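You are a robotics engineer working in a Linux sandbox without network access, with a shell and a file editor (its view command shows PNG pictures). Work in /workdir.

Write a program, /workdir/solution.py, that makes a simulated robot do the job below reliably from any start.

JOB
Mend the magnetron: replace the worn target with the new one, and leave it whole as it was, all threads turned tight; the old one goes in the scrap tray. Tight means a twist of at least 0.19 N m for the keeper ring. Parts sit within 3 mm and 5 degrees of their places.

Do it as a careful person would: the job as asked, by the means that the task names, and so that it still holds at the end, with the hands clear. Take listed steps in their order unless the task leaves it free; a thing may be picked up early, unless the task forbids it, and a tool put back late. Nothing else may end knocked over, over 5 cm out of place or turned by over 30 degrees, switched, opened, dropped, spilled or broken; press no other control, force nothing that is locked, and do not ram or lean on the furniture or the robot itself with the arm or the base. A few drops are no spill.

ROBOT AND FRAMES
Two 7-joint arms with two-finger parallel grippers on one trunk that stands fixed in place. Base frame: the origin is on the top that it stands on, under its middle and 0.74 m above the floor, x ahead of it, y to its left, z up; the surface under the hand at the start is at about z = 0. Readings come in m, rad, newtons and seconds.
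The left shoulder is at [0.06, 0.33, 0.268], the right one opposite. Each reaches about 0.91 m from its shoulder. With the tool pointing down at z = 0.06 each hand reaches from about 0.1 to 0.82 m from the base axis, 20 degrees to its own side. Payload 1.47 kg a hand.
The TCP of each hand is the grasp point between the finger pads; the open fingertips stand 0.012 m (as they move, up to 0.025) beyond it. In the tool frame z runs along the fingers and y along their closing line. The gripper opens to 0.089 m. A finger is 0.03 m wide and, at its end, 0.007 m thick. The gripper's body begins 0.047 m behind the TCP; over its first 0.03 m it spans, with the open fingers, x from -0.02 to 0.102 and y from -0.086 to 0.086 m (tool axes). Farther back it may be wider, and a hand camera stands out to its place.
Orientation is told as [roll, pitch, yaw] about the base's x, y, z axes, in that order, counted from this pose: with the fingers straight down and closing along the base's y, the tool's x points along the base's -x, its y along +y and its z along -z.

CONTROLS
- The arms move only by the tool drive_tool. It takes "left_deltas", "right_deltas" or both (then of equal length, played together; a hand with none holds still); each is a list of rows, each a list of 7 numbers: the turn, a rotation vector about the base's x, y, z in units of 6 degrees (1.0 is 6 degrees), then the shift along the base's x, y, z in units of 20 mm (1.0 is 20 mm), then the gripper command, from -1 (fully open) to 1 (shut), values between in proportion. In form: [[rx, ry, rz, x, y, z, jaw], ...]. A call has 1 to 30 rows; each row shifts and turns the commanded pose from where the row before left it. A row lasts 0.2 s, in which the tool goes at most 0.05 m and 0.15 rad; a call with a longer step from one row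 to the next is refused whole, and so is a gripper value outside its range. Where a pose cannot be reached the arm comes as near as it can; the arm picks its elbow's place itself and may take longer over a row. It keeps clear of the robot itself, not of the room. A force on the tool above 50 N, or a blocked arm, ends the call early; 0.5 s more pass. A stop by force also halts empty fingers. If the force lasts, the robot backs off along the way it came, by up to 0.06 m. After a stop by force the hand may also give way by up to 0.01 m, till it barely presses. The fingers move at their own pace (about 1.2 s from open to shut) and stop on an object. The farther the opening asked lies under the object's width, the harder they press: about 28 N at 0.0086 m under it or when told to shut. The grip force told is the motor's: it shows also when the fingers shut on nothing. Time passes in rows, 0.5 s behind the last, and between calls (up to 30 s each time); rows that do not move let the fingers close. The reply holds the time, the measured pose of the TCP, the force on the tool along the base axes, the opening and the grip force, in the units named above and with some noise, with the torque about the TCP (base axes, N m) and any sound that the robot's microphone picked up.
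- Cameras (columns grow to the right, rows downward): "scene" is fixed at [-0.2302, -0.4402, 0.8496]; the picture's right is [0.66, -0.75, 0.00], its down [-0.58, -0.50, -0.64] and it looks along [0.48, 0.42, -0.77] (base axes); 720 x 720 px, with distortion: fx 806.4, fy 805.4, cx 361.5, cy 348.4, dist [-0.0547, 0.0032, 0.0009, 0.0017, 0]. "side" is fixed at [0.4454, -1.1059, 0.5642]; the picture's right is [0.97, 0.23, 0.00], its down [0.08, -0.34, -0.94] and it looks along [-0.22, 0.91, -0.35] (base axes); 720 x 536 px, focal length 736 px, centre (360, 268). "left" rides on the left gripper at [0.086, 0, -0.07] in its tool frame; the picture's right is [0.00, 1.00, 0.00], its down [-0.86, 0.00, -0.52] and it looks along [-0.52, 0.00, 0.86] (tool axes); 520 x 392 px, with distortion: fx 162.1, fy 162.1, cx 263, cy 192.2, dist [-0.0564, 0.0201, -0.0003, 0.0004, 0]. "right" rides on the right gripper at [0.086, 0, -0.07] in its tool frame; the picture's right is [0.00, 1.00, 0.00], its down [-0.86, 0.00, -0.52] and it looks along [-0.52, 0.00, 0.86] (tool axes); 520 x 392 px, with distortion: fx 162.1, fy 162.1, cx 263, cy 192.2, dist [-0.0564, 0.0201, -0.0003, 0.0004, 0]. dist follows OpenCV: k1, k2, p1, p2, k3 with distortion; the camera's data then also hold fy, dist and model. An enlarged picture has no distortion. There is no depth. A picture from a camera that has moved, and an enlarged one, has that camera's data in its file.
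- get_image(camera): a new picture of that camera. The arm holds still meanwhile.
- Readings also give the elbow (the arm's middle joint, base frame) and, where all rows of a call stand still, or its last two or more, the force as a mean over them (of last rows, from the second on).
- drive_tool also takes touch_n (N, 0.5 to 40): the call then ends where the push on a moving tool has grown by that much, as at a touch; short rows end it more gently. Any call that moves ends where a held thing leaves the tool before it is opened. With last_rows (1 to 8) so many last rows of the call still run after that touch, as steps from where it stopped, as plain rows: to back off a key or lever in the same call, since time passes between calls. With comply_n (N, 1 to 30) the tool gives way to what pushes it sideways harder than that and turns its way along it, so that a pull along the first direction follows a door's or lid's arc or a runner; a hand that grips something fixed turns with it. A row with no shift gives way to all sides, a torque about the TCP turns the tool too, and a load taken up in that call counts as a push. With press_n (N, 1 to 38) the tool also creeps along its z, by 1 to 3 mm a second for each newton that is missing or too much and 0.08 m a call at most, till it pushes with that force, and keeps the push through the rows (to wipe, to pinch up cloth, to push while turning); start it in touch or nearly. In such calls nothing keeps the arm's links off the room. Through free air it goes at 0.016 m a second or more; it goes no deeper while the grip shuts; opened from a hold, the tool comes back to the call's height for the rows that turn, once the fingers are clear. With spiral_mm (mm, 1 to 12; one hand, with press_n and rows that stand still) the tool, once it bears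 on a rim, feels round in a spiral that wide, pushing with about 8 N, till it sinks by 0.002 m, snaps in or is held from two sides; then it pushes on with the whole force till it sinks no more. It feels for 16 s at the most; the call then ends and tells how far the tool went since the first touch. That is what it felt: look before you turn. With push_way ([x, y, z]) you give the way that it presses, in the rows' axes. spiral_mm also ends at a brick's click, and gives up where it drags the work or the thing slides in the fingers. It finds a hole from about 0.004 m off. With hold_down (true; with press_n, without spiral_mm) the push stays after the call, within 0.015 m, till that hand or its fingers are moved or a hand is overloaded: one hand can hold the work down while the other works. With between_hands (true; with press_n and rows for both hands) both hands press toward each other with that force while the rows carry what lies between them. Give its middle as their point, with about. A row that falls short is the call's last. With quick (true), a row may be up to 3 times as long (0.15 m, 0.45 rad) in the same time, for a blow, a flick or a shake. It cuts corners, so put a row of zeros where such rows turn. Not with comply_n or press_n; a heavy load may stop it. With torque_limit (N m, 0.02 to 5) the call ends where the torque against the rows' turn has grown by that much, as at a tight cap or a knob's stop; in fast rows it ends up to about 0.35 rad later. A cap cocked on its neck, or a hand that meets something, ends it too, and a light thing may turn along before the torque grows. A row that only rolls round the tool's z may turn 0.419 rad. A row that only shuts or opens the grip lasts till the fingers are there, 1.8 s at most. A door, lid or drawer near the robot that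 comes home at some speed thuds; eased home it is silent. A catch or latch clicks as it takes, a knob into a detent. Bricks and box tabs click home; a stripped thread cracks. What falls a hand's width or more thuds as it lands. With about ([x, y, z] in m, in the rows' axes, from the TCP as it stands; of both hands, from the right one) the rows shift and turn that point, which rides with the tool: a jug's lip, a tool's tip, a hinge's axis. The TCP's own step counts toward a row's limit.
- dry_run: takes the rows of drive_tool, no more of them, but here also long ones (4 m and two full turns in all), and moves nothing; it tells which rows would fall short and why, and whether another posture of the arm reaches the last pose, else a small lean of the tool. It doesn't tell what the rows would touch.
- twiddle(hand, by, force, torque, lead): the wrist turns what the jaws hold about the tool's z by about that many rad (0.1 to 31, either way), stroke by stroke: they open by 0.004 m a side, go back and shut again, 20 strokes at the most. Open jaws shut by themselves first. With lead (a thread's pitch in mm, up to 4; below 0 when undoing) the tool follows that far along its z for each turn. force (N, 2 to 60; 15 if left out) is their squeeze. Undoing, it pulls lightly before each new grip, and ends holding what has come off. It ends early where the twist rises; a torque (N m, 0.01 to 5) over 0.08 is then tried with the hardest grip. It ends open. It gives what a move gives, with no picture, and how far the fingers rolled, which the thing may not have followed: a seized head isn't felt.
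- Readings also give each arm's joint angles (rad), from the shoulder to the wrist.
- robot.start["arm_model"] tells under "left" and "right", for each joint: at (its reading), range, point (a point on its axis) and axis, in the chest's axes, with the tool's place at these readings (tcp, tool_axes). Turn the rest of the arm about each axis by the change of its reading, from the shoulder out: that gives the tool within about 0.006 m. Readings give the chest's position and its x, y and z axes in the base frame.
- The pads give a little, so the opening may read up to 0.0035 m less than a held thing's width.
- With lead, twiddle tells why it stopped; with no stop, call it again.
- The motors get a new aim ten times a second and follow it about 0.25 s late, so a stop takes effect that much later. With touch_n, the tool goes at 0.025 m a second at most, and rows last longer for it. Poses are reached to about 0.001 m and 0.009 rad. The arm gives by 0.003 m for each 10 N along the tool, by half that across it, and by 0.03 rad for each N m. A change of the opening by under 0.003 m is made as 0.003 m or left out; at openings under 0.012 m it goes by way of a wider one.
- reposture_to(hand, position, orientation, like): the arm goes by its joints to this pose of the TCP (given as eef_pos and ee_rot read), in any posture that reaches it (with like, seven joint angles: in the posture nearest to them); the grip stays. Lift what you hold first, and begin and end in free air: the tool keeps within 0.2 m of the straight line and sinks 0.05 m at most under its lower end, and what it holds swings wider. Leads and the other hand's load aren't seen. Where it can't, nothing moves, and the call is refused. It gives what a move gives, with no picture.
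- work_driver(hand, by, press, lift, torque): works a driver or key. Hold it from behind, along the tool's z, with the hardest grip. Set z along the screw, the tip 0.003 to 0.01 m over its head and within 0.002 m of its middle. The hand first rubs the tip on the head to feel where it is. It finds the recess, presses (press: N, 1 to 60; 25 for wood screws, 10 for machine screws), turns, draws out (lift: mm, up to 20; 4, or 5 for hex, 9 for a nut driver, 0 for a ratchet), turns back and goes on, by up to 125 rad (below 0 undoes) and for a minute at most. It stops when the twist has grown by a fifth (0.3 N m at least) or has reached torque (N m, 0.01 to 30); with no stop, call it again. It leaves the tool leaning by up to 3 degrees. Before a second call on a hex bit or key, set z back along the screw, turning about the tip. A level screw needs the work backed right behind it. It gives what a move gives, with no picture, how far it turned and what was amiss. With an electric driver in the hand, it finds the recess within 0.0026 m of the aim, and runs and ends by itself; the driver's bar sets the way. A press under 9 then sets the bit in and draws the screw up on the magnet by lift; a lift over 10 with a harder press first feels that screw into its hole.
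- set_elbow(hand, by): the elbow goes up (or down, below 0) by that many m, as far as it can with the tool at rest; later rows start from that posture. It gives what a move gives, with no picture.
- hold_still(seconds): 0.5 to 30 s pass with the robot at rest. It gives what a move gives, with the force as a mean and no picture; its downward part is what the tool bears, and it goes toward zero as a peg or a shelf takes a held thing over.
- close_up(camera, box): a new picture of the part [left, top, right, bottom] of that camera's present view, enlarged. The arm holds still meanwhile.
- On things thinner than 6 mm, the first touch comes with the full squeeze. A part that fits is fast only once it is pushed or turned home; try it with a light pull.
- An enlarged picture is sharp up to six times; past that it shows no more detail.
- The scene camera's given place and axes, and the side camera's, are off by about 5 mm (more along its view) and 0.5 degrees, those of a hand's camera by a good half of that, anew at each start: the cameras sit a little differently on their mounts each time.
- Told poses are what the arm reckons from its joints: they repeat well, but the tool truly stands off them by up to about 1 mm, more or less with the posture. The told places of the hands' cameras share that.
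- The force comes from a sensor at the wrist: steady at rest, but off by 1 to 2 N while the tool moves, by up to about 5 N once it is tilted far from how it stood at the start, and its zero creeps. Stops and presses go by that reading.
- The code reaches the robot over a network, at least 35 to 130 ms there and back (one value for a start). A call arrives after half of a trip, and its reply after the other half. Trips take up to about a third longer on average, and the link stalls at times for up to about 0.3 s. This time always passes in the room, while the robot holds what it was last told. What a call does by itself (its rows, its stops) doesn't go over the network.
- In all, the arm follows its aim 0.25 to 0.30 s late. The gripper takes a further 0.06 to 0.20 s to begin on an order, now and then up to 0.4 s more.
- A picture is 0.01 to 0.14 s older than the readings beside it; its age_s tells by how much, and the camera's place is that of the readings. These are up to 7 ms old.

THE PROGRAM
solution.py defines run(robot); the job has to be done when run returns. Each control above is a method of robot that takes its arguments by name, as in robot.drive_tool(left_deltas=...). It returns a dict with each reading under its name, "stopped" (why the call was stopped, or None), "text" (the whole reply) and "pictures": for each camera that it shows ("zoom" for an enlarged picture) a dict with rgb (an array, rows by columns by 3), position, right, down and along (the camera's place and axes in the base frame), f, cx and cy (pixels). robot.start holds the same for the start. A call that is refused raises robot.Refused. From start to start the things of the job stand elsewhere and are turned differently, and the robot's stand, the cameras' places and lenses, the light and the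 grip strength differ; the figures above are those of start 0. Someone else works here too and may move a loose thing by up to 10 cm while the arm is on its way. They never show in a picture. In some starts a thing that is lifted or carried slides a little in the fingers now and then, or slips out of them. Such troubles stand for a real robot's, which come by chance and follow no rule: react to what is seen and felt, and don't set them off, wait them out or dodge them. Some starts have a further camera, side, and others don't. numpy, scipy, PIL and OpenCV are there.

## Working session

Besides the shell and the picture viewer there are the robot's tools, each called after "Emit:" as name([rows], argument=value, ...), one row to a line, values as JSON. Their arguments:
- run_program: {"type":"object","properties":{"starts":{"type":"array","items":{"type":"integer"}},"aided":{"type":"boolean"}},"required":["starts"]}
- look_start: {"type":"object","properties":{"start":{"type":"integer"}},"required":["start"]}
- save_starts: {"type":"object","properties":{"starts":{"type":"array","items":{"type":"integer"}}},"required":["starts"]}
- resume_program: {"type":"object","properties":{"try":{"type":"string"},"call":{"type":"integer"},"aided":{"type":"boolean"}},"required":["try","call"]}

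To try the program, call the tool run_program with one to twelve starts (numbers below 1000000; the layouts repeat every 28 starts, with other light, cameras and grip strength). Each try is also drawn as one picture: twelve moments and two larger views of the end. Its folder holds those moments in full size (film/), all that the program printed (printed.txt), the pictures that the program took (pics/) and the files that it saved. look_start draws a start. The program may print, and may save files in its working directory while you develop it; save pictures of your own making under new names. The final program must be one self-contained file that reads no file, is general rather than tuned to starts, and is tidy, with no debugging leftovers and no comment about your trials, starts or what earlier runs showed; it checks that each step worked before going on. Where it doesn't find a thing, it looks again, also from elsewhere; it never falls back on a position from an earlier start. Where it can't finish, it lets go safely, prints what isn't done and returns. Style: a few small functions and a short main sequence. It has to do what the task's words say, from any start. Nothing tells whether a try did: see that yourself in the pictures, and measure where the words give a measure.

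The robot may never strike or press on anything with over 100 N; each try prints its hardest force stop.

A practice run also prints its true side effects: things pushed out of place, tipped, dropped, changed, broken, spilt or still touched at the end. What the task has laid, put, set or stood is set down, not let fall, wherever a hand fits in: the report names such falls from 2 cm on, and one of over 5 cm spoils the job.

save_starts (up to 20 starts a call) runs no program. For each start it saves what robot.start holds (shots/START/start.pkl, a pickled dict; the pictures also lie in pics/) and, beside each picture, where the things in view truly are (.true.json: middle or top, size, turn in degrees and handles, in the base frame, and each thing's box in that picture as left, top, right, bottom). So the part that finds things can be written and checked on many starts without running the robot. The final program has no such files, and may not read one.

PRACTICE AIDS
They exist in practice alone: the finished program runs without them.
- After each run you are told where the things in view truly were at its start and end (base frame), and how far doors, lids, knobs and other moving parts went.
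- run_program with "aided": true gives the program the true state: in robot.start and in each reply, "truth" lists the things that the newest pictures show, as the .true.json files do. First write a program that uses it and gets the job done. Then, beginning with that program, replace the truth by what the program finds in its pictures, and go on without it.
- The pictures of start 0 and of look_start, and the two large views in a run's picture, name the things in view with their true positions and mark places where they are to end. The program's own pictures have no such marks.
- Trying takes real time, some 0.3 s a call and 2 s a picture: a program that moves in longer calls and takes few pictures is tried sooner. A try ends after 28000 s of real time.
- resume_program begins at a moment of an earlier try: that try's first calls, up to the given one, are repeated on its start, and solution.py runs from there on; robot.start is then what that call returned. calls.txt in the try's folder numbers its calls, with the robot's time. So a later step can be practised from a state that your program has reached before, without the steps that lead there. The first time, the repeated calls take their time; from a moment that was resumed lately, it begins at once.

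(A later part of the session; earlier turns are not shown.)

Emit:
run_program(starts=[28,32,33,37,46,48,50,51,53,57,62,66], aided=true)

```text
start 28: the program ran to its end; ended at 1026 s after 668 calls; force stops 0; side effects: none; picture: runs/024_start28/film.png
truly, at the start (base frame, m): new target middle [0.067, -0.162, 0.029], turned -67.0 degrees; chimney middle [0.21, -0.02, 0.087], turned -90.0 degrees; ground shield middle [0.21, -0.02, 0.057], turned -90.0 degrees; shutter middle [0.21, -0.045, 0.116], turned -90.0 degrees; head scrap top [0.215, 0.18, 0.004], turned -90.0 degrees; leaflet middle [0.502, -0.114, 0.133], turned -93.0 degrees; glove box middle [0.515, 0.4, 0.035], turned -86.0 degrees; scrap tray middle [0.215, 0.18, 0.013], turned -90.0 degrees
truly, at the end (base frame, m): new target middle [0.21, -0.02, 0.063], turned -67.0 degrees; chimney middle [0.21, -0.021, 0.087], turned -90.0 degrees; ground shield middle [0.21, -0.02, 0.057], turned -89.0 degrees; shutter middle [0.21, -0.046, 0.116], turned -91.0 degrees; head scrap top [0.215, 0.18, 0.004], turned -90.0 degrees; target stand middle [0.067, -0.162, 0.013], turned -67.0 degrees; scrap tray middle [0.215, 0.18, 0.013], turned -90.0 degrees; leaflet middle [0.502, -0.114, 0.133], turned -93.0 degrees
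injected drop: shutter
shutter: it slipped out of the fingers
injected drop: shutter
shutter: it slipped out of the fingers
injected drop: worn target
worn target: it slipped out of the fingers
The magnetron is mended.

start 32: the program ran to its end; ended at 971 s after 640 calls; force stops 0; side effects: none; picture: runs/024_start32/film.png
truly, at the start (base frame, m): new target middle [0.309, -0.196, 0.029], turned -99.0 degrees; chimney middle [0.21, -0.12, 0.087], turned -90.0 degrees; ground shield middle [0.21, -0.12, 0.057], turned -90.0 degrees; shutter middle [0.21, -0.145, 0.116], turned -90.0 degrees; head scrap top [0.215, 0.08, 0.004], turned -90.0 degrees; leaflet middle [0.505, -0.276, 0.133], turned -88.0 degrees; glove box middle [0.515, 0.3, 0.035], turned -86.0 degrees; scrap tray middle [0.215, 0.08, 0.013], turned -90.0 degrees; target stand middle [0.309, -0.196, 0.013], turned -99.0 degrees; wash bottle middle [0.517, -0.686, 0.115], turned 60.0 degrees
truly, at the end (base frame, m): new target middle [0.21, -0.12, 0.063], turned -103.0 degrees; chimney middle [0.211, -0.12, 0.087], turned -88.0 degrees; ground shield middle [0.21, -0.12, 0.057], turned -90.0 degrees; shutter middle [0.21, -0.145, 0.116], turned -90.0 degrees; worn target middle [0.217, 0.077, 0.007], turned -99.0 degrees; head scrap top [0.215, 0.08, 0.004], turned -90.0 degrees; target stand middle [0.309, -0.196, 0.013], turned -99.0 degrees; scrap tray middle [0.215, 0.08, 0.013], turned -90.0 degrees; leaflet middle [0.505, -0.276, 0.133], turned -88.0 degrees
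injected drop: keeper ring
keeper ring: it slipped out of the fingers
injected drop: worn target
worn target: it slipped out of the fingers
injected drop: shutter
shutter: it slipped out of the fingers
The magnetron is mended.

start 33: the program ran to its end; ended at 557 s after 367 calls; force stops 0; side effects: none; picture: runs/024_start33/film.png
truly, at the start (base frame, m): new target middle [0.322, 0.069, 0.029], turned -124.0 degrees; chimney middle [0.26, 0.23, 0.087], turned -90.0 degrees; ground shield middle [0.26, 0.23, 0.057], turned -90.0 degrees; shutter middle [0.26, 0.205, 0.116], turned -90.0 degrees; head scrap top [0.265, 0.43, 0.004], turned -90.0 degrees; leaflet middle [0.499, 0.254, 0.133], turned -84.0 degrees; scrap tray middle [0.265, 0.43, 0.013], turned -90.0 degrees; target stand middle [0.322, 0.069, 0.013], turned -124.0 degrees; glove box middle [0.565, 0.65, 0.035], turned -86.0 degrees
truly, at the end (base frame, m): new target middle [0.322, 0.069, 0.029], turned -124.0 degrees; chimney middle [0.246, 0.178, 0.046], turned 25.0 degrees; keeper ring middle [0.26, 0.23, 0.062], turned -90.0 degrees; ground shield middle [0.26, 0.23, 0.057], turned -90.0 degrees; shutter middle [0.181, 0.018, 0.015], turned -90.0 degrees; worn target middle [0.26, 0.23, 0.063], turned -90.0 degrees; head scrap top [0.265, 0.43, 0.004], turned -90.0 degrees; scrap tray middle [0.265, 0.43, 0.013], turned -90.0 degrees; leaflet middle [0.499, 0.254, 0.133], turned -84.0 degrees; glove box middle [0.565, 0.65, 0.035], turned -86.0 degrees; target stand middle [0.322, 0.069, 0.013], turned -124.0 degrees
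injected drop: chimney
chimney: it slipped out of the fingers
Stopped: the chimney was not found. Not done: take off the chimney; take off the ground shield; take off the keeper ring; scrap the worn target; fit the new target; screw on the keeper ring; press on the ground shield; fit the chimney; press on the shutter

start 37: the program ran to its end; ended at 555 s after 297 calls; force stops 0; side effects: none; picture: runs/024_start37/film.png
truly, at the start (base frame, m): new target middle [0.132, -0.033, 0.029], turned -85.0 degrees; chimney middle [0.26, 0.13, 0.087], turned -90.0 degrees; ground shield middle [0.26, 0.13, 0.057], turned -90.0 degrees; shutter middle [0.26, 0.105, 0.116], turned -90.0 degrees; head scrap top [0.265, 0.33, 0.004], turned -90.0 degrees; leaflet middle [0.528, 0.098, 0.133], turned -85.0 degrees; scrap tray middle [0.265, 0.33, 0.013], turned -90.0 degrees; glove box middle [0.565, 0.55, 0.035], turned -86.0 degrees; target stand middle [0.132, -0.033, 0.013], turned -85.0 degrees
truly, at the end (base frame, m): new target middle [0.132, -0.033, 0.029], turned -85.0 degrees; chimney middle [0.246, 0.089, 0.046], turned -2.0 degrees; keeper ring middle [0.26, 0.13, 0.062], turned -90.0 degrees; ground shield middle [0.26, 0.13, 0.057], turned -90.0 degrees; shutter middle [0.275, -0.082, 0.015], turned -90.0 degrees; worn target middle [0.26, 0.13, 0.063], turned -90.0 degrees; head scrap top [0.265, 0.33, 0.004], turned -90.0 degrees; scrap tray middle [0.265, 0.33, 0.013], turned -90.0 degrees; leaflet middle [0.528, 0.098, 0.133], turned -85.0 degrees; glove box middle [0.565, 0.55, 0.035], turned -86.0 degrees; target stand middle [0.132, -0.033, 0.013], turned -85.0 degrees
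injected drop: chimney
chimney: it slipped out of the fingers
Stopped: the chimney was not found. Not done: take off the chimney; take off the ground shield; take off the keeper ring; scrap the worn target; fit the new target; screw on the keeper ring; press on the ground shield; fit the chimney; press on the shutter

start 46: the program ran to its end; ended at 471 s after 263 calls; force stops 0; side effects: none; picture: runs/024_start46/film.png
truly, at the start (base frame, m): new target middle [0.312, -0.235, 0.029], turned -73.0 degrees; chimney middle [0.21, -0.12, 0.087], turned -90.0 degrees; ground shield middle [0.21, -0.12, 0.057], turned -90.0 degrees; shutter middle [0.21, -0.145, 0.116], turned -90.0 degrees; head scrap top [0.215, 0.08, 0.004], turned -90.0 degrees; leaflet middle [0.519, -0.088, 0.133], turned -86.0 degrees; wash bottle middle [0.517, -0.686, 0.115], turned 60.0 degrees; target stand middle [0.312, -0.235, 0.013], turned -73.0 degrees; scrap tray middle [0.215, 0.08, 0.013], turned -90.0 degrees
truly, at the end (base frame, m): new target middle [0.312, -0.235, 0.029], turned -73.0 degrees; chimney middle [0.21, -0.12, 0.087], turned -90.0 degrees; keeper ring middle [0.21, -0.12, 0.062], turned -90.0 degrees; ground shield middle [0.21, -0.12, 0.057], turned -90.0 degrees; shutter middle [0.316, -0.139, 0.005], turned -70.0 degrees; worn target middle [0.21, -0.12, 0.063], turned -90.0 degrees; head scrap top [0.215, 0.08, 0.004], turned -90.0 degrees; scrap tray middle [0.215, 0.08, 0.013], turned -90.0 degrees; leaflet middle [0.519, -0.088, 0.133], turned -86.0 degrees; glove box middle [0.515, 0.3, 0.035], turned -86.0 degrees; target stand middle [0.312, -0.235, 0.013], turned -73.0 degrees
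injected drop: shutter
shutter: it slipped out of the fingers
Stopped: the shutter was not found. Not done: take off the shutter; take off the chimney; take off the ground shield; take off the keeper ring; scrap the worn target; fit the new target; screw on the keeper ring; press on the ground shield; fit the chimney; press on the shutter

start 48: the program ran to its end; ended at 1243 s after 744 calls; force stops 0; side effects: none; picture: runs/024_start48/film.png
truly, at the start (base frame, m): new target middle [0.112, 0.123, 0.029], turned -69.0 degrees; chimney middle [0.26, 0.23, 0.087], turned -90.0 degrees; ground shield middle [0.26, 0.23, 0.057], turned -90.0 degrees; shutter middle [0.26, 0.205, 0.116], turned -90.0 degrees; head scrap top [0.265, 0.43, 0.004], turned -90.0 degrees; leaflet middle [0.452, 0.245, 0.133], turned -89.0 degrees; scrap tray middle [0.265, 0.43, 0.013], turned -90.0 degrees; glove box middle [0.565, 0.65, 0.035], turned -86.0 degrees
truly, at the end (base frame, m): new target middle [0.26, 0.23, 0.063], turned -71.0 degrees; chimney middle [0.26, 0.23, 0.087], turned -89.0 degrees; ground shield middle [0.26, 0.23, 0.057], turned 149.0 degrees; shutter middle [0.26, 0.205, 0.116], turned -90.0 degrees; worn target middle [0.267, 0.429, 0.007], turned -110.0 degrees; head scrap top [0.265, 0.43, 0.004], turned -90.0 degrees; leaflet middle [0.452, 0.245, 0.133], turned -89.0 degrees; target stand middle [0.112, 0.123, 0.013], turned -69.0 degrees; scrap tray middle [0.265, 0.43, 0.013], turned -90.0 degrees
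injected drop: shutter
shutter: it slipped out of the fingers
shutter: the fingers did not get round it
shutter: the fingers did not get round it
shutter: the fingers did not get round it
shutter: the fingers did not get round it
shutter: the fingers did not get round it
injected drop: ground shield
ground shield: it slipped out of the fingers
injected drop: ground shield
ground shield: it slipped out of the fingers
The magnetron is mended.

start 50: the program ran to its end; ended at 641 s after 321 calls; force stops 0; side effects: head shield on the floor; picture: runs/024_start50/film.png
truly, at the start (base frame, m): new target middle [0.219, 0.087, 0.029], turned -83.0 degrees; chimney middle [0.26, 0.23, 0.087], turned -90.0 degrees; ground shield middle [0.26, 0.23, 0.057], turned -90.0 degrees; shutter middle [0.26, 0.205, 0.116], turned -90.0 degrees; head scrap top [0.265, 0.43, 0.004], turned -90.0 degrees; leaflet middle [0.512, 0.023, 0.133], turned -70.0 degrees; scrap tray middle [0.265, 0.43, 0.013], turned -90.0 degrees; target stand middle [0.219, 0.087, 0.013], turned -83.0 degrees; glove box middle [0.565, 0.65, 0.035], turned -86.0 degrees
truly, at the end (base frame, m): new target middle [0.219, 0.087, 0.029], turned -83.0 degrees; chimney middle [0.396, 0.345, 0.012], turned -90.0 degrees; keeper ring middle [0.26, 0.23, 0.062], turned -90.0 degrees; ground shield middle [3.803, 5.75, -0.711], turned -172.0 degrees; shutter middle [0.171, -0.057, 0.015], turned -90.0 degrees; worn target middle [0.26, 0.23, 0.063], turned -90.0 degrees; head scrap top [0.265, 0.43, 0.004], turned -90.0 degrees; scrap tray middle [0.265, 0.43, 0.013], turned -90.0 degrees; target stand middle [0.219, 0.087, 0.013], turned -83.0 degrees; leaflet middle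 [0.515, 0.023, 0.133], turned -70.0 degrees; glove box middle [0.565, 0.65, 0.035], turned -86.0 degrees
injected drop: ground shield
ground shield: it slipped out of the fingers
Stopped: the ground shield was not found. Not done: take off the ground shield; take off the keeper ring; scrap the worn target; fit the new target; screw on the keeper ring; press on the ground shield; fit the chimney; press on the shutter

start 51: the program ran to its end; ended at 574 s after 379 calls; force stops 0; side effects: none; picture: runs/024_start51/film.png
truly, at the start (base frame, m): new target middle [0.333, -0.213, 0.029], turned -128.0 degrees; chimney middle [0.21, -0.02, 0.087], turned -90.0 degrees; ground shield middle [0.21, -0.02, 0.057], turned -90.0 degrees; shutter middle [0.21, -0.045, 0.116], turned -90.0 degrees; head scrap top [0.215, 0.18, 0.004], turned -90.0 degrees; leaflet middle [0.529, -0.16, 0.133], turned -89.0 degrees; target stand middle [0.333, -0.213, 0.013], turned -128.0 degrees; scrap tray middle [0.215, 0.18, 0.013], turned -90.0 degrees; glove box middle [0.515, 0.4, 0.035], turned -86.0 degrees
truly, at the end (base frame, m): new target middle [0.333, -0.213, 0.029], turned -128.0 degrees; chimney middle [0.375, 0.155, 0.012], turned -90.0 degrees; keeper ring middle [0.27, -0.159, 0.008], turned -153.0 degrees; ground shield middle [0.335, 0.08, 0.025], turned -90.0 degrees; shutter middle [0.2, -0.217, 0.015], turned -80.0 degrees; worn target middle [0.211, 0.114, 0.018], turned -125.0 degrees; head scrap top [0.215, 0.18, 0.004], turned -90.0 degrees; scrap tray middle [0.215, 0.18, 0.013], turned -90.0 degrees; glove box middle [0.515, 0.4, 0.035], turned -86.0 degrees
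injected drop: keeper ring
keeper ring: it slipped out of the fingers
injected drop: worn target
worn target: it slipped out of the fingers
worn target: the hand cannot get there
worn target: the hand cannot get there
worn target: the hand cannot get there
worn target: the hand cannot get there
worn target: the hand cannot get there
worn target: the hand cannot get there
worn target: the hand cannot get there
worn target: the hand cannot get there
worn target: the hand cannot get there
worn target: the hand cannot get there
worn target: the hand cannot get there
Stopped: the worn target went wrong too often. Not done: scrap the worn target; fit the new target; screw on the keeper ring; press on the ground shield; fit the chimney; press on the shutter

start 53: the program ran to its end; ended at 595 s after 351 calls; force stops 0; side effects: none; picture: runs/024_start53/film.png
truly, at the start (base frame, m): new target middle [0.173, -0.001, 0.029], turned -100.0 degrees; chimney middle [0.26, 0.13, 0.087], turned -90.0 degrees; ground shield middle [0.26, 0.13, 0.057], turned -90.0 degrees; shutter middle [0.26, 0.105, 0.116], turned -90.0 degrees; head scrap top [0.265, 0.33, 0.004], turned -90.0 degrees; leaflet middle [0.5, -0.004, 0.133], turned -71.0 degrees; target stand middle [0.173, -0.001, 0.013], turned -100.0 degrees; scrap tray middle [0.265, 0.33, 0.013], turned -90.0 degrees
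truly, at the end (base frame, m): new target middle [0.221, 0.058, 0.011], turned -115.0 degrees; chimney middle [0.159, -0.123, 0.012], turned -87.0 degrees; keeper ring middle [0.25, -0.01, 0.008], turned -70.0 degrees; ground shield middle [0.239, -0.26, 0.025], turned -90.0 degrees; shutter middle [0.276, -0.112, 0.015], turned -90.0 degrees; worn target middle [0.266, 0.329, 0.007], turned -90.0 degrees; head scrap top [0.265, 0.33, 0.004], turned -90.0 degrees; target stand middle [0.171, -0.001, 0.013], turned -100.0 degrees; leaflet middle [0.5, -0.004, 0.133], turned -71.0 degrees; scrap tray middle [0.265, 0.33, 0.013], turned -90.0 degrees
injected drop: chimney
chimney: it slipped out of the fingers
injected drop: new target
new target: it slipped out of the fingers
new target: the hand cannot get there
new target: the hand cannot get there
new target: the hand cannot get there
new target: the hand cannot get there
new target: the hand cannot get there
new target: the hand cannot get there
new target: the hand cannot get there
new target: the hand cannot get there
new target: the hand cannot get there
new target: the hand cannot get there
new target: the hand cannot get there
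Stopped: the new target went wrong too often. Not done: fit the new target; screw on the keeper ring; press on the ground shield; fit the chimney; press on the shutter

start 57: the program ran to its end; ended at 536 s after 290 calls; force stops 0; side effects: none; picture: runs/024_start57/film.png
truly, at the start (base frame, m): new target middle [0.139, -0.171, 0.029], turned -102.0 degrees; chimney middle [0.21, -0.02, 0.087], turned -90.0 degrees; ground shield middle [0.21, -0.02, 0.057], turned -90.0 degrees; shutter middle [0.21, -0.045, 0.116], turned -90.0 degrees; head scrap top [0.215, 0.18, 0.004], turned -90.0 degrees; scrap tray middle [0.215, 0.18, 0.013], turned -90.0 degrees; leaflet middle [0.519, -0.125, 0.133], turned -86.0 degrees; glove box middle [0.515, 0.4, 0.035], turned -86.0 degrees; target stand middle [0.139, -0.171, 0.013], turned -102.0 degrees
truly, at the end (base frame, m): new target middle [0.139, -0.171, 0.029], turned -102.0 degrees; chimney middle [0.397, -0.612, 0.026], turned 105.0 degrees; keeper ring middle [0.21, -0.02, 0.062], turned -90.0 degrees; ground shield middle [0.21, -0.02, 0.057], turned -90.0 degrees; shutter middle [0.28, -0.232, 0.015], turned -91.0 degrees; worn target middle [0.21, -0.02, 0.063], turned -90.0 degrees; head scrap top [0.215, 0.18, 0.004], turned -90.0 degrees; scrap tray middle [0.215, 0.18, 0.013], turned -90.0 degrees; leaflet middle [0.519, -0.125, 0.133], turned -86.0 degrees; glove box middle [0.515, 0.4, 0.035], turned -86.0 degrees; target stand middle [0.139, -0.171, 0.013], turned -102.0 degrees
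injected drop: chimney
chimney: it slipped out of the fingers
Stopped: the chimney was not found. Not done: take off the chimney; take off the ground shield; take off the keeper ring; scrap the worn target; fit the new target; screw on the keeper ring; press on the ground shield; fit the chimney; press on the shutter

start 62: the program ran to its end; ended at 1138 s after 730 calls; force stops 0; side effects: none; picture: runs/024_start62/film.png
truly, at the start (base frame, m): new target middle [0.157, 0.172, 0.029], turned -115.0 degrees; chimney middle [0.26, 0.23, 0.087], turned -90.0 degrees; ground shield middle [0.26, 0.23, 0.057], turned -90.0 degrees; shutter middle [0.26, 0.205, 0.116], turned -90.0 degrees; head scrap top [0.265, 0.43, 0.004], turned -90.0 degrees; scrap tray middle [0.265, 0.43, 0.013], turned -90.0 degrees; glove box middle [0.565, 0.65, 0.035], turned -86.0 degrees; leaflet middle [0.497, 0.24, 0.133], turned -100.0 degrees; target stand middle [0.157, 0.172, 0.013], turned -115.0 degrees
truly, at the end (base frame, m): new target middle [0.26, 0.23, 0.063], turned -118.0 degrees; chimney middle [0.26, 0.23, 0.087], turned -92.0 degrees; keeper ring middle [0.26, 0.23, 0.062], turned -43.0 degrees; ground shield middle [0.26, 0.23, 0.057], turned 172.0 degrees; shutter middle [0.26, 0.205, 0.116], turned -90.0 degrees; worn target middle [0.264, 0.431, 0.007], turned -88.0 degrees; head scrap top [0.265, 0.43, 0.004], turned -90.0 degrees; target stand middle [0.157, 0.172, 0.013], turned -115.0 degrees; leaflet middle [0.497, 0.24, 0.133], turned -100.0 degrees; scrap tray middle [0.265, 0.43, 0.013], turned -90.0 degrees
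injected drop: keeper ring
keeper ring: it slipped out of the fingers
injected drop: ground shield
ground shield: it slipped out of the fingers
ground shield: it has to be set upright first
The magnetron is mended.

start 66: the program ran to its end; ended at 1495 s after 991 calls; force stops 0; side effects: none; picture: runs/024_start66/film.png
truly, at the start (base frame, m): new target middle [0.249, -0.22, 0.029], turned -103.0 degrees; chimney middle [0.21, -0.02, 0.087], turned -90.0 degrees; ground shield middle [0.21, -0.02, 0.057], turned -90.0 degrees; shutter middle [0.21, -0.045, 0.116], turned -90.0 degrees; head scrap top [0.215, 0.18, 0.004], turned -90.0 degrees; leaflet middle [0.53, -0.113, 0.133], turned -91.0 degrees; target stand middle [0.249, -0.22, 0.013], turned -103.0 degrees; scrap tray middle [0.215, 0.18, 0.013], turned -90.0 degrees; wash bottle middle [0.517, -0.586, 0.115], turned 60.0 degrees
truly, at the end (base frame, m): new target middle [0.21, -0.02, 0.063], turned -103.0 degrees; chimney middle [0.21, -0.02, 0.087], turned -174.0 degrees; keeper ring middle [0.21, -0.02, 0.062], turned -136.0 degrees; ground shield middle [0.21, -0.02, 0.057], turned -89.0 degrees; shutter middle [0.395, 0.204, 0.015], turned -90.0 degrees; worn target middle [0.213, 0.179, 0.007], turned -91.0 degrees; head scrap top [0.212, 0.179, 0.004], turned -91.0 degrees; scrap tray middle [0.212, 0.179, 0.013], turned -91.0 degrees; glove box middle [0.519, 0.402, 0.035], turned -85.0 degrees; leaflet middle [0.53, -0.113, 0.133], turned -91.0 degrees
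injected drop: chimney
chimney: it slipped out of the fingers
chimney: the hand cannot get there
injected drop: chimney
chimney: it slipped out of the fingers
injected drop: keeper ring
keeper ring: it slipped out of the fingers
keeper ring: it has to be set upright first
keeper ring: it does not go down
keeper ring: it has to be set upright first
keeper ring: it does not go down
shutter: the hand cannot get there
shutter: the hand cannot get there
shutter: the hand cannot get there
shutter: the hand cannot get there
shutter: the hand cannot get there
shutter: the hand cannot get there
shutter: the hand cannot get there
shutter: the hand cannot get there
shutter: the hand cannot get there
shutter: the hand cannot get there
shutter: the hand cannot get there
shutter: the hand cannot get there
Stopped: the shutter went wrong too often. Not done: press on the shutter
```

```bash
cd /workdir && f=runs/024_start66/log.txt; grep -n "^!!" $f | grep -v "pick \|fit \|press_on \|screw_on \|take_off \|park " | head -24; n=$(grep -n "^== press_on shutter$" $f | head -1 | cut -d: -f1); sed -n "$n,$((n+8))p" $f | cut -c1-220; grep "measure shutter" $f | tail -3 | cut -c1-200; grep -n "chose" $f | sed -n 12,18p; cat v/benchmap.py | head -30
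```

```text
129:!! INJECT chimney 4 12
130:!! FORCED SHOVE
132:!! put Mishap it slipped out of the fingers
172:!! shove Mishap the hand cannot get there
197:!! INJECT chimney 0 8
199:!! put Mishap it slipped out of the fingers
414:!! INJECT keeper ring 2 11
415:!! FORCED SHOVE
417:!! put Mishap it slipped out of the fingers
708:!! put Mishap it does not go down
710:!! empty_hand Mishap it does not go down
768:!! put Mishap it does not go down
770:!! empty_hand Mishap it does not go down
1102:!! put Mishap the hand cannot get there
1141:!! put Mishap the hand cannot get there
1180:!! put Mishap the hand cannot get there
1221:!! put Mishap the hand cannot get there
1260:!! put Mishap the hand cannot get there
1307:!! put Mishap the hand cannot get there
1350:!! put Mishap the hand cannot get there
1391:!! put Mishap the hand cannot get there
1430:!! put Mishap the hand cannot get there
1473:!! put Mishap the hand cannot get there
1517:!! put Mishap the hand cannot get there
== press_on shutter
== press_on shutter > fit
== press_on shutter > fit > pick
== press_on shutter > fit > pick > approach
   #714 1165.0 drive 16 p=[0.3952, 0.1634, 0.0736] r=[-0.004, 0.002, 3.137] F=[-0.6, 0.3, -0.4] T=[-0.04, -0.08, 0.02] w=0.0324 g=0.1  hardest press of base, trunk or arm so far: 56 N
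   #715 1166.2 set_e  p=[0.3953, 0.1632, 0.0739] r=[-0.002, 0.002, 3.135] F=[-0.6, 0.6, -0.4] T=[-0.06, -0.08, 0.02] w=0.0324 g=0.0 hand=left by=0.3 left hand out of reach, approached as far as the arm can: row 1 | harde
chose cost 0.01 strain 0.01 of 95 at [0.3956 0.163  0.042 ] yaw 3.14 lean [ 0. -0. -0.] [3.142 0.    0.   ]
   #716 pic 105
measure shutter: [395.7 163.3 -0.2] tilt 0.3 turn 89.9 s=0.86 d=(0.0 0.1 0.1) | true [0.396, 0.204, 0.015] z[0.0, 0.03] yaw -90.0 tilt 0
measure shutter: [394.8 163.1 0.2] tilt 0.1 turn 90.1 s=0.78 d=(0.1 -0.1 -0.9) | true [0.395, 0.204, 0.015] z[0.0, 0.03] yaw -90.0 tilt 0
measure shutter: [394.6 163.3 33.1] tilt 0.1 turn 90.0 s=0.84 d=(0.0 0.4 -0.1) | true [0.395, 0.204, 0.048] z[0.033, 0.063] yaw -90.0 tilt 0
measure shutter: [394.9 163.1 33.2] tilt 0.1 turn 90.1 s=0.82 d=(0.1 -0.2 0.3) | true [0.395, 0.204, 0.048] z[0.033, 0.063] yaw -90.0 tilt 0
78:chose cost 0.00 strain 0.02 of 100 at [ 0.2092 -0.0856  0.1433] yaw 3.14 lean [0. 0. 0.] [3.142 0.    0.   ]
96:chose cost 0.00 strain 0.01 of 104 at [0.3955 0.1643 0.0437] yaw 3.13 lean [-0.02  0.01  0.  ]
116:chose cost 0.01 strain 0.00 of 1858 at [ 0.2097 -0.0202  0.1034] yaw 1.91 lean [ 0.  0. -0.] [3.491 0.    0.   ]
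145:chose cost 0.00 strain 0.02 of 143 at [ 0.1777 -0.1313  0.21  ] yaw 3.02 lean [0. 0. 0.]
148:chose cost 0.00 strain 0.00 of 143 at [ 0.1777 -0.1313  0.21  ] yaw 1.82 lean [ 0.  0. -0.]
151:chose cost 0.00 strain 0.02 of 143 at [ 0.1777 -0.1313  0.21  ] yaw 0.62 lean [0. 0. 0.]
157:chose cost 0.15 strain 0.02 of 143 at [ 0.2039 -0.0956  0.1323] yaw 1.00 lean [0. 0. 0.]
import sys,pickle,re,numpy as np,cv2
sys.path.insert(0,'/workdir')
ns={}
exec(''.join(open(f'/workdir/s2/{n}').read() for n in ['a_head.py','b_shapes.py','c_sight.py','d_things.py','e_bench.py']),ns)
globals().update(ns)
ims=[]
for run in sys.argv[1:]:
    b=pickle.load(open(f'/workdir/runs/{run}/bench.pkl','rb'))
    im=np.zeros(b['free'].shape+(3,),np.uint8); im[b['free']]=(200,140,60); c=b['clutter']
    im[...,2]=np.where(c>0,60+c/0.27*195,im[...,2])
    im=cv2.resize(im,None,fx=4,fy=4,interpolation=cv2.INTER_NEAREST)
    def px(p): q=(np.array(p[:2])-CORNER)/CELL*4+2; return int(q[1]),int(q[0])
    for n,(p,a) in b['frames'].items(): cv2.circle(im,px(p),6,(255,255,255),1)
    for l in open(f'/workdir/runs/{run}/log.txt'):
        m=re.match(r'measure ([a-z ]+): \[(\S+) (\S+) (\S+)\].* s=(\S+)',l)
        if m and float(m[5])>0.55 and abs(float(m[4]))<3: cv2.circle(im,px((float(m[2])/1000,float(m[3])/1000)),20,(0,255,0),1)
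    cv2.circle(im,px((0.06,0.33)),8,(0,255,255),-1)
    ims.append(im[::-1,::-1])
cv2.imwrite('/workdir/my/bm.png',np.vstack(ims))
```

```bash
cd /workdir && grep -H "left the tool" runs/0{16,17,18,19,20,21,22}_*/log.txt | grep -v "w=0.03[34]\|w=0.00" | sed 's/F=.*w=/w=/; s/; the commanded.*//' | cut -c6-220 | head -40
```

```text
018_start1/log.txt:   #430 656.0 drive 5 p=[0.2102, -0.0197, 0.1167] r=[-0.002, 0.002, 1.929] w=0.0351 g=0.1  stopped in row 4 (left hand): the held thing left the tool
018_start21/log.txt:   #61 104.7 drive 12 p=[0.3049, -0.2472, 0.0734] r=[0.0, 0.002, 3.142] w=0.0 g=13.7  stopped in row 12 (left hand): the held thing left the tool
019_start12/log.txt:   #292 434.9 drive 15 p=[0.205, 0.0237, 0.1399] r=[0.009, -0.003, 2.438] w=0.0203 g=0.9  stopped in row 8 (left hand): the held thing left the tool
019_start15/log.txt:   #474 718.0 drive 9 p=[0.2146, -0.0016, 0.0746] r=[-0.003, -0.002, -3.141] w=0.0 g=13.4  stopped in row 9 (left hand): the held thing left the tool
019_start18/log.txt:   #205 313.1 drive 10 p=[0.2964, -0.061, 0.0734] r=[0.002, 0.005, 2.06] w=0.0216 g=1.5  stopped in row 7 (left hand): the held thing left the tool
019_start23/log.txt:   #424 614.5 drive 5 p=[0.2102, -0.0213, 0.1127] r=[0.002, 0.004, 2.679] w=0.0295 g=0.1  stopped in row 3 (left hand): the held thing left the tool
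019_start4/log.txt:   #644 859.0 drive 6 p=[0.2025, -0.1856, 0.1618] r=[0.042, 0.299, -3.131] w=0.0 g=12.8  stopped in row 6 (left hand): the held thing left the tool
022_start19/log.txt:   #56 109.0 drive 14 p=[0.2587, -0.0381, 0.0781] r=[-0.002, 0.025, 3.121] w=0.0 g=21.4  heard: thud | stopped in row 12 (left hand): the held thing left the tool
022_start26/log.txt:   #456 634.4 drive 6 p=[0.21, 0.0291, 0.1066] r=[-0.001, 0.0, 1.342] w=0.0351 g=0.1  stopped in row 2 (left hand): the held thing left the tool
022_start4/log.txt:   #459 640.3 drive 9 p=[0.0842, -0.1795, 0.0752] r=[-0.009, -0.077, -2.232] w=0.0 g=13.2  stopped in row 9 (left hand): the held thing left the toolgrep: runs/016_*/log.txt: No such file or directory
grep: runs/020_*/log.txt: No such file or directory
grep: runs/021_*/log.txt: No such file or directory
```

```bash
cd /workdir && f=runs/024_start66/log.txt; sed -n 1085,1104p $f | cut -c1-260; echo; grep -n "hardest press" $f | head -1 | cut -c1-300; grep -o "hardest press.*N" $f | uniq -c; grep -l "hardest press" runs/02[234]_*/log.txt; sed -n 680,712p $f | cut -c1-230
```

```text
== press_on shutter > fit > pick
== press_on shutter > fit > pick > approach
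   #714 1165.0 drive 16 p=[0.3952, 0.1634, 0.0736] r=[-0.004, 0.002, 3.137] F=[-0.6, 0.3, -0.4] T=[-0.04, -0.08, 0.02] w=0.0324 g=0.1  hardest press of base, trunk or arm so far: 56 N
   #715 1166.2 set_e  p=[0.3953, 0.1632, 0.0739] r=[-0.002, 0.002, 3.135] F=[-0.6, 0.6, -0.4] T=[-0.06, -0.08, 0.02] w=0.0324 g=0.0 hand=left by=0.3 left hand out of reach, approached as far as the arm can: row 1 | hardest press of base, trunk or arm so far: 5
chose cost 0.01 strain 0.01 of 95 at [0.3956 0.163  0.042 ] yaw 3.14 lean [ 0. -0. -0.] [3.142 0.    0.   ]
   #716 pic 105
measure shutter: [395.7 163.3 -0.2] tilt 0.3 turn 89.9 s=0.86 d=(0.0 0.1 0.1) | true [0.396, 0.204, 0.015] z[0.0, 0.03] yaw -90.0 tilt 0
== press_on shutter > fit > pick > close_on
   #717 1167.3 drive 1 p=[0.3953, 0.163, 0.0738] r=[-0.004, 0.002, 3.135] F=[-0.6, 0.5, -0.5] T=[-0.06, -0.07, 0.02] w=0.0324 g=0.1  hardest press of base, trunk or arm so far: 56 N
   #718 1169.5 drive 8 p=[0.3957, 0.1635, 0.0419] r=[-0.005, 0.0, -3.138] F=[-0.6, 0.5, -0.3] T=[-0.06, -0.08, 0.02] w=0.0324 g=0.1 touch_n=4 hardest press of base, trunk or arm so far: 56 N
   #719 1171.2 drive 2 p=[0.3958, 0.1635, 0.042] r=[-0.005, 0.0, -3.14] F=[-0.3, 0.3, -0.3] T=[-0.01, -0.07, 0.0] w=0.022 g=28.3  hardest press of base, trunk or arm so far: 56 N
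   #720 1173.7 drive 9 p=[0.3955, 0.1632, 0.0752] r=[-0.004, 0.0, -3.14] F=[-0.5, 0.5, -1.2] T=[-0.09, -0.06, 0.02] w=0.022 g=27.9  hardest press of base, trunk or arm so far: 56 N
== press_on shutter > fit > pick > check_hold
   #721 pic 106
measure shutter: [395.2 163.1 33.1] tilt 0.3 turn 89.8 s=0.85 d=(-0.1 0.1 0.1) | true [0.396, 0.204, 0.048] z[0.033, 0.063] yaw -90.0 tilt 0
== press_on shutter > fit > put
   dry left hand would fall short: row 6, 7, 8, 9, 10, 11 (row 6: the arm would meet the robot's body; short by 0.007 m and 0.0 rad; another posture of the arm reaches
!! put Mishap the hand cannot get there
!! fit Mishap the hand cannot get there
!! press_on Mishap the hand cannot get there

706:   #434 764.4 drive 20 p=[0.3008, -0.1396, 0.0473] r=[-0.016, 1.11, 1.726] F=[-0.9, -0.3, -1.2] T=[0.06, -0.08, 0.07] w=0.0511 g=27.0 touch_n=4 the left forearm leant on something, up to 56 N | hardest press of base, trunk or arm so far: 56 N | stopped in row 18 (left hand): the arm was blocked 
    426 hardest press of base, trunk or arm so far: 56 N
runs/024_start66/log.txt
measure keeper ring: [316.0 -182.4 15.5] tilt 180.0 turn 0.0 s=0.75 d=(-0.1 0.4 0.8) | true [0.305, -0.155, 0.062] z[0.029, 0.096] yaw -172.0 tilt 91
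== screw_on keeper ring > fit > pick > close_on
   #419 740.7 drive 1 p=[0.317, -0.1798, 0.064] r=[0.005, -0.45, 1.222] F=[-1.4, 0.3, -0.4] T=[-0.02, -0.2, -0.06] w=0.0625 g=0.0  
   #420 743.3 drive 10 p=[0.3168, -0.179, 0.0265] r=[0.005, -0.45, 1.222] F=[-1.5, 0.4, -0.4] T=[-0.04, -0.22, -0.06] w=0.0625 g=0.1 touch_n=4 
   #421 745.0 drive 2 p=[0.3169, -0.1794, 0.0269] r=[0.003, -0.45, 1.224] F=[-1.5, 0.5, 0.3] T=[-0.04, -0.2, -0.05] w=0.0511 g=27.2  
   #422 747.5 drive 9 p=[0.3165, -0.1793, 0.0601] r=[0.004, -0.449, 1.223] F=[-1.4, 0.4, -1.2] T=[-0.03, -0.2, -0.05] w=0.0511 g=27.3  
== screw_on keeper ring > fit > pick > check_hold
   #423 pic 73
measure keeper ring: [315.3 -182.0 48.4] tilt 179.9 turn -123.8 s=0.62 d=(-0.2 0.3 -0.3) | true [0.316, -0.182, 0.041] z[0.033, 0.048] yaw 131.0 tilt 180
!! fit Mishap it has to be set upright first
!! screw_on Mishap it has to be set upright first
== empty_hand
   #424 748.8 hold_  p=[0.3166, -0.1792, 0.0596] r=[0.004, -0.45, 1.224] F=[-1.4, 0.4, -1.1] T=[-0.02, -0.2, -0.06] w=0.0511 g=27.6 seconds=0.5 
   #425 749.9 hold_  p=[0.3166, -0.1792, 0.0596] r=[0.004, -0.45, 1.224] F=[-1.4, 0.4, -1.1] T=[-0.03, -0.2, -0.06] w=0.0511 g=27.4 seconds=0.5 
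== empty_hand > park
== empty_hand > park > put
   #427 754.2 drive 17 p=[0.301, -0.1357, 0.0601] r=[0.0, 1.101, 1.745] F=[-0.6, 0.0, -1.0] T=[0.07, -0.07, 0.06] w=0.0511 g=27.4  
chose cost 0.55 strain 0.01 of 11 at [ 0.3017 -0.1359  0.0236] yaw 1.75 lean [0.  1.1 0. ]
== empty_hand > park > put > check_hold
   #428 pic 74
measure keeper ring: [302.9 -148.3 63.7] tilt 91.1 turn -9.7 s=0.68 d=(0.0 -1.0 0.9) | true [0.305, -0.155, 0.063] z[0.028, 0.098] yaw -171.0 tilt 91
   #429 755.3 drive 1 p=[0.301, -0.1347, 0.0601] r=[-0.002, 1.101, 1.744] F=[-0.8, -0.2, -1.0] T=[0.08, -0.08, 0.09] w=0.0511 g=27.3  
   #430 756.3 drive 2 p=[0.301, -0.1347, 0.0601] r=[0.0, 1.101, 1.744] F=[-0.8, -0.2, -1.0] T=[0.08, -0.08, 0.08] w=0.0511 g=27.7  
   #431 757.4 drive 2 p=[0.3022, -0.1346, 0.0605] r=[-0.002, 1.101, 1.744] F=[-0.9, -0.1, -0.9] T=[0.08, -0.09, 0.09] w=0.0511 g=26.9  
   #432 758.4 drive 2 p=[0.3021, -0.1346, 0.0604] r=[0.0, 1.101, 1.744] F=[-1.0, -0.2, -1.0] T=[0.08, -0.1, 0.11] w=0.0511 g=27.5  
   #433 759.5 drive 2 p=[0.3011, -0.1358, 0.0603] r=[0.0, 1.101, 1.744] F=[-0.9, -0.1, -1.0] T=[0.07, -0.09, 0.09] w=0.0511 g=27.7  
   #434 764.4 drive 20 p=[0.3008, -0.1396, 0.0473] r=[-0.016, 1.11, 1.726] F=[-0.9, -0.3, -1.2] T=[0.06, -0.08, 0.07] w=0.0511 g=27.0 touch_n=4 the left forearm leant on something, up to 56 N | hardest press of base, trunk or arm 
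   #435 765.8 drive 4 p=[0.3005, -0.1399, 0.06] r=[-0.016, 1.11, 1.726] F=[-0.7, -0.2, -0.8] T=[0.1, -0.07, 0.07] w=0.0511 g=27.3  hardest press of base, trunk or arm so far: 56 N
!! put Mishap it does not go down
!! park Mishap it does not go down
!! empty_hand Mishap it does not go down
== empty_hand
   #436 766.9 hold_  p=[0.3005, -0.1399, 0.0598] r=[-0.016, 1.11, 1.726] F=[-0.7, -0.2, -0.8] T=[0.11, -0.07, 0.08] w=0.0511 g=26.6 seconds=0.5 hardest press of base, trunk or arm so far: 56 N
```

```bash
cd /workdir && ls runs/024_start66 runs/024_start66/film; sed -n 430,436p runs/024_start66/calls.txt | cut -c1-300; sed -n 1102,1125p runs/024_start66/log.txt | cut -c1-330; grep -c "set_e" runs/024_start66/log.txt; grep "set_e" runs/024_start66/log.txt | sed 's/ r=.*hand=left//' | cut -c1-200 | tail -22
```

```text
runs/024_start66:
bench.pkl
calls.txt
data
film
film.png
log.txt
pics
printed.txt
solution.py

runs/024_start66/film:
00_0s.png
01_44s.png
02_88s.png
03_165s.png
04_255s.png
05_355s.png
06_503s.png
07_708s.png
08_918s.png
09_1130s.png
10_1321s.png
11_1495s.png
430 756.3 s drive_tool
431 757.4 s drive_tool
432 758.4 s drive_tool
433 759.5 s drive_tool
434 764.4 s drive_tool
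435 765.8 s drive_tool
436 766.9 s hold_still
!! put Mishap the hand cannot get there
!! fit Mishap the hand cannot get there
!! press_on Mishap the hand cannot get there
== empty_hand
   #723 1175.1 hold_  p=[0.3955, 0.1633, 0.075] r=[-0.005, 0.0, -3.14] F=[-0.4, 0.6, -1.1] T=[-0.09, -0.05, 0.02] w=0.022 g=28.4 seconds=0.5 hardest press of base, trunk or arm so far: 56 N
   #724 1176.2 hold_  p=[0.3955, 0.1633, 0.075] r=[-0.005, 0.0, -3.14] F=[-0.6, 0.6, -1.2] T=[-0.09, -0.07, 0.02] w=0.022 g=27.6 seconds=0.5 hardest press of base, trunk or arm so far: 56 N
== empty_hand > park
== empty_hand > park > put
   #726 1177.7 drive 3 p=[0.3955, 0.1633, 0.075] r=[-0.005, 0.0, -3.14] F=[-0.6, 0.5, -1.1] T=[-0.09, -0.07, 0.02] w=0.022 g=27.5  hardest press of base, trunk or arm so far: 56 N
   #727 1178.8 set_e  p=[0.3953, 0.1636, 0.0756] r=[-0.002, -0.001, -3.138] F=[-0.3, 0.4, -1.1] T=[-0.07, -0.03, 0.02] w=0.022 g=28.2 hand=left by=0.3 left hand out of reach, approached as far as the arm can: row 1 | hardest press of base, trunk or arm so far: 56 N
chose cost 0.00 strain 0.01 of 104 at [0.3953 0.1636 0.0421] yaw 3.14 lean [ 0. -0. -0.]
== empty_hand > park > put > check_hold
   #728 pic 107
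measure shutter: [395.0 163.1 33.6] tilt 0.1 turn 89.9 s=0.85 d=(-0.1 -0.3 0.1) | true [0.395, 0.204, 0.049] z[0.033, 0.064] yaw -90.0 tilt 0
   #729 1179.8 drive 1 p=[0.3954, 0.1636, 0.0756] r=[-0.002, -0.001, -3.138] F=[-0.4, 0.2, -1.0] T=[-0.04, -0.06, 0.02] w=0.022 g=27.6  hardest press of base, trunk or arm so far: 56 N
   #730 1184.4 drive 19 p=[0.3956, 0.1642, 0.042] r=[-0.002, -0.001, -3.138] F=[-0.5, 0.6, 0.2] T=[-0.09, -0.06, 0.02] w=0.022 g=27.9 touch_n=4 hardest press of base, trunk or arm so far: 56 N | stopped in row 19 (left hand): the force on the tool changed by as much as was asked; the commanded pose now lies on the row's line, as
== empty_hand > park > put > release [394.9 163.3 0.0] tilt 0.0 turn 89.8
   #731 1185.9 drive 2 p=[0.3956, 0.1642, 0.0419] r=[-0.002, -0.001, -3.138] F=[-0.5, 0.4, -0.3] T=[-0.05, -0.06, 0.02] w=0.0328 g=0.1  hardest press of base, trunk or arm so far: 56 N
   #732 1187.6 drive 5 p=[0.3955, 0.1636, 0.075] r=[-0.002, -0.001, -3.14] F=[-0.4, 0.5, -0.3] T=[-0.05, -0.04, 0.01] w=0.0328 g=0.1  hardest press of base, trunk or arm so far: 56 N
   #733 1188.7 set_e  p=[0.3955, 0.1634, 0.075] r=[-0.002, -0.001, -3.14] F=[-0.5, 0.4, -0.3] T=[-0.05, -0.05, 0.02] w=0.0328 g=0.1 hand=left by=0.3 left hand out of reach, approached as far as the arm can: row 1 | hardest press of base, trunk or arm so far: 56 N
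== press_on shutter
== press_on shutter > fit
== press_on shutter > fit > pick
== press_on shutter > fit > pick > approach
78
   #823 1296.0 set_e  p=[0.3947, 0.1635, 0.0749] by=0.3 left hand out of reach, approached as far as the arm can: row 1 | hardest press of base, trunk or arm so far: 56 N
   #826 1298.5 set_e  p=[0.3945, 0.1634, 0.0749] by=0.3 left hand out of reach, approached as far as the arm can: row 1 | hardest press of base, trunk or arm so far: 56 N
   #842 1315.5 set_e  p=[0.3956, 0.1636, 0.0754] by=0.3 left hand out of reach, approached as far as the arm can: row 1 | hardest press of base, trunk or arm so far: 56 N
   #848 1325.5 set_e  p=[0.3956, 0.1637, 0.0747] by=0.3 left hand out of reach, approached as far as the arm can: row 1 | hardest press of base, trunk or arm so far: 56 N
   #851 1328.1 set_e  p=[0.3942, 0.1629, 0.0746] by=0.3 left hand out of reach, approached as far as the arm can: row 1 | hardest press of base, trunk or arm so far: 56 N
   #867 1345.1 set_e  p=[0.3956, 0.1635, 0.075] by=0.3 left hand out of reach, approached as far as the arm can: row 1 | hardest press of base, trunk or arm so far: 56 N
   #873 1354.6 set_e  p=[0.3956, 0.1637, 0.0752] by=0.3 left hand out of reach, approached as far as the arm can: row 1 | hardest press of base, trunk or arm so far: 56 N
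   #876 1357.1 set_e  p=[0.3946, 0.1637, 0.0751] by=0.3 left hand out of reach, approached as far as the arm can: row 1 | hardest press of base, trunk or arm so far: 56 N
   #890 1372.0 set_e  p=[0.3951, 0.1635, 0.0757] by=0.3 left hand out of reach, approached as far as the arm can: row 1 | hardest press of base, trunk or arm so far: 56 N
   #896 1381.8 set_e  p=[0.3952, 0.1637, 0.0751] by=0.3 left hand out of reach, approached as far as the arm can: row 1 | hardest press of base, trunk or arm so far: 56 N
   #899 1384.3 set_e  p=[0.3951, 0.1637, 0.075] by=0.3 left hand out of reach, approached as far as the arm can: row 1 | hardest press of base, trunk or arm so far: 56 N
   #911 1396.8 set_e  p=[0.3951, 0.1633, 0.0753] by=0.3 left hand out of reach, approached as far as the arm can: row 1 | hardest press of base, trunk or arm so far: 56 N
   #917 1406.6 set_e  p=[0.3952, 0.1639, 0.0747] by=0.3 left hand out of reach, approached as far as the arm can: row 1 | hardest press of base, trunk or arm so far: 56 N
   #920 1409.1 set_e  p=[0.3947, 0.1628, 0.0746] by=0.3 left hand out of reach, approached as far as the arm can: row 1 | hardest press of base, trunk or arm so far: 56 N
   #936 1426.2 set_e  p=[0.3951, 0.163, 0.0748] by=0.3 left hand out of reach, approached as far as the arm can: row 1 | hardest press of base, trunk or arm so far: 56 N
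   #943 1437.1 set_e  p=[0.3955, 0.1635, 0.0752] by=0.3 left hand out of reach, approached as far as the arm can: row 1 | hardest press of base, trunk or arm so far: 56 N
   #946 1439.6 set_e  p=[0.3944, 0.1628, 0.0751] by=0.3 left hand out of reach, approached as far as the arm can: row 1 | hardest press of base, trunk or arm so far: 56 N
   #962 1456.5 set_e  p=[0.3952, 0.1638, 0.0757] by=0.3 left hand out of reach, approached as far as the arm can: row 1 | hardest press of base, trunk or arm so far: 56 N
   #969 1467.0 set_e  p=[0.3951, 0.1632, 0.0751] by=0.3 left hand out of reach, approached as far as the arm can: row 1 | hardest press of base, trunk or arm so far: 56 N
   #972 1469.5 set_e  p=[0.395, 0.1632, 0.075] by=0.3 left hand out of reach, approached as far as the arm can: row 1 | hardest press of base, trunk or arm so far: 56 N
   #984 1482.3 set_e  p=[0.3944, 0.1632, 0.075] by=0.3 left hand out of reach, approached as far as the arm can: row 1 | hardest press of base, trunk or arm so far: 56 N
   #990 1492.1 set_e  p=[0.3941, 0.1634, 0.0747] by=0.3 left hand out of reach, approached as far as the arm can: row 1 | hardest press of base, trunk or arm so far: 56 N
```

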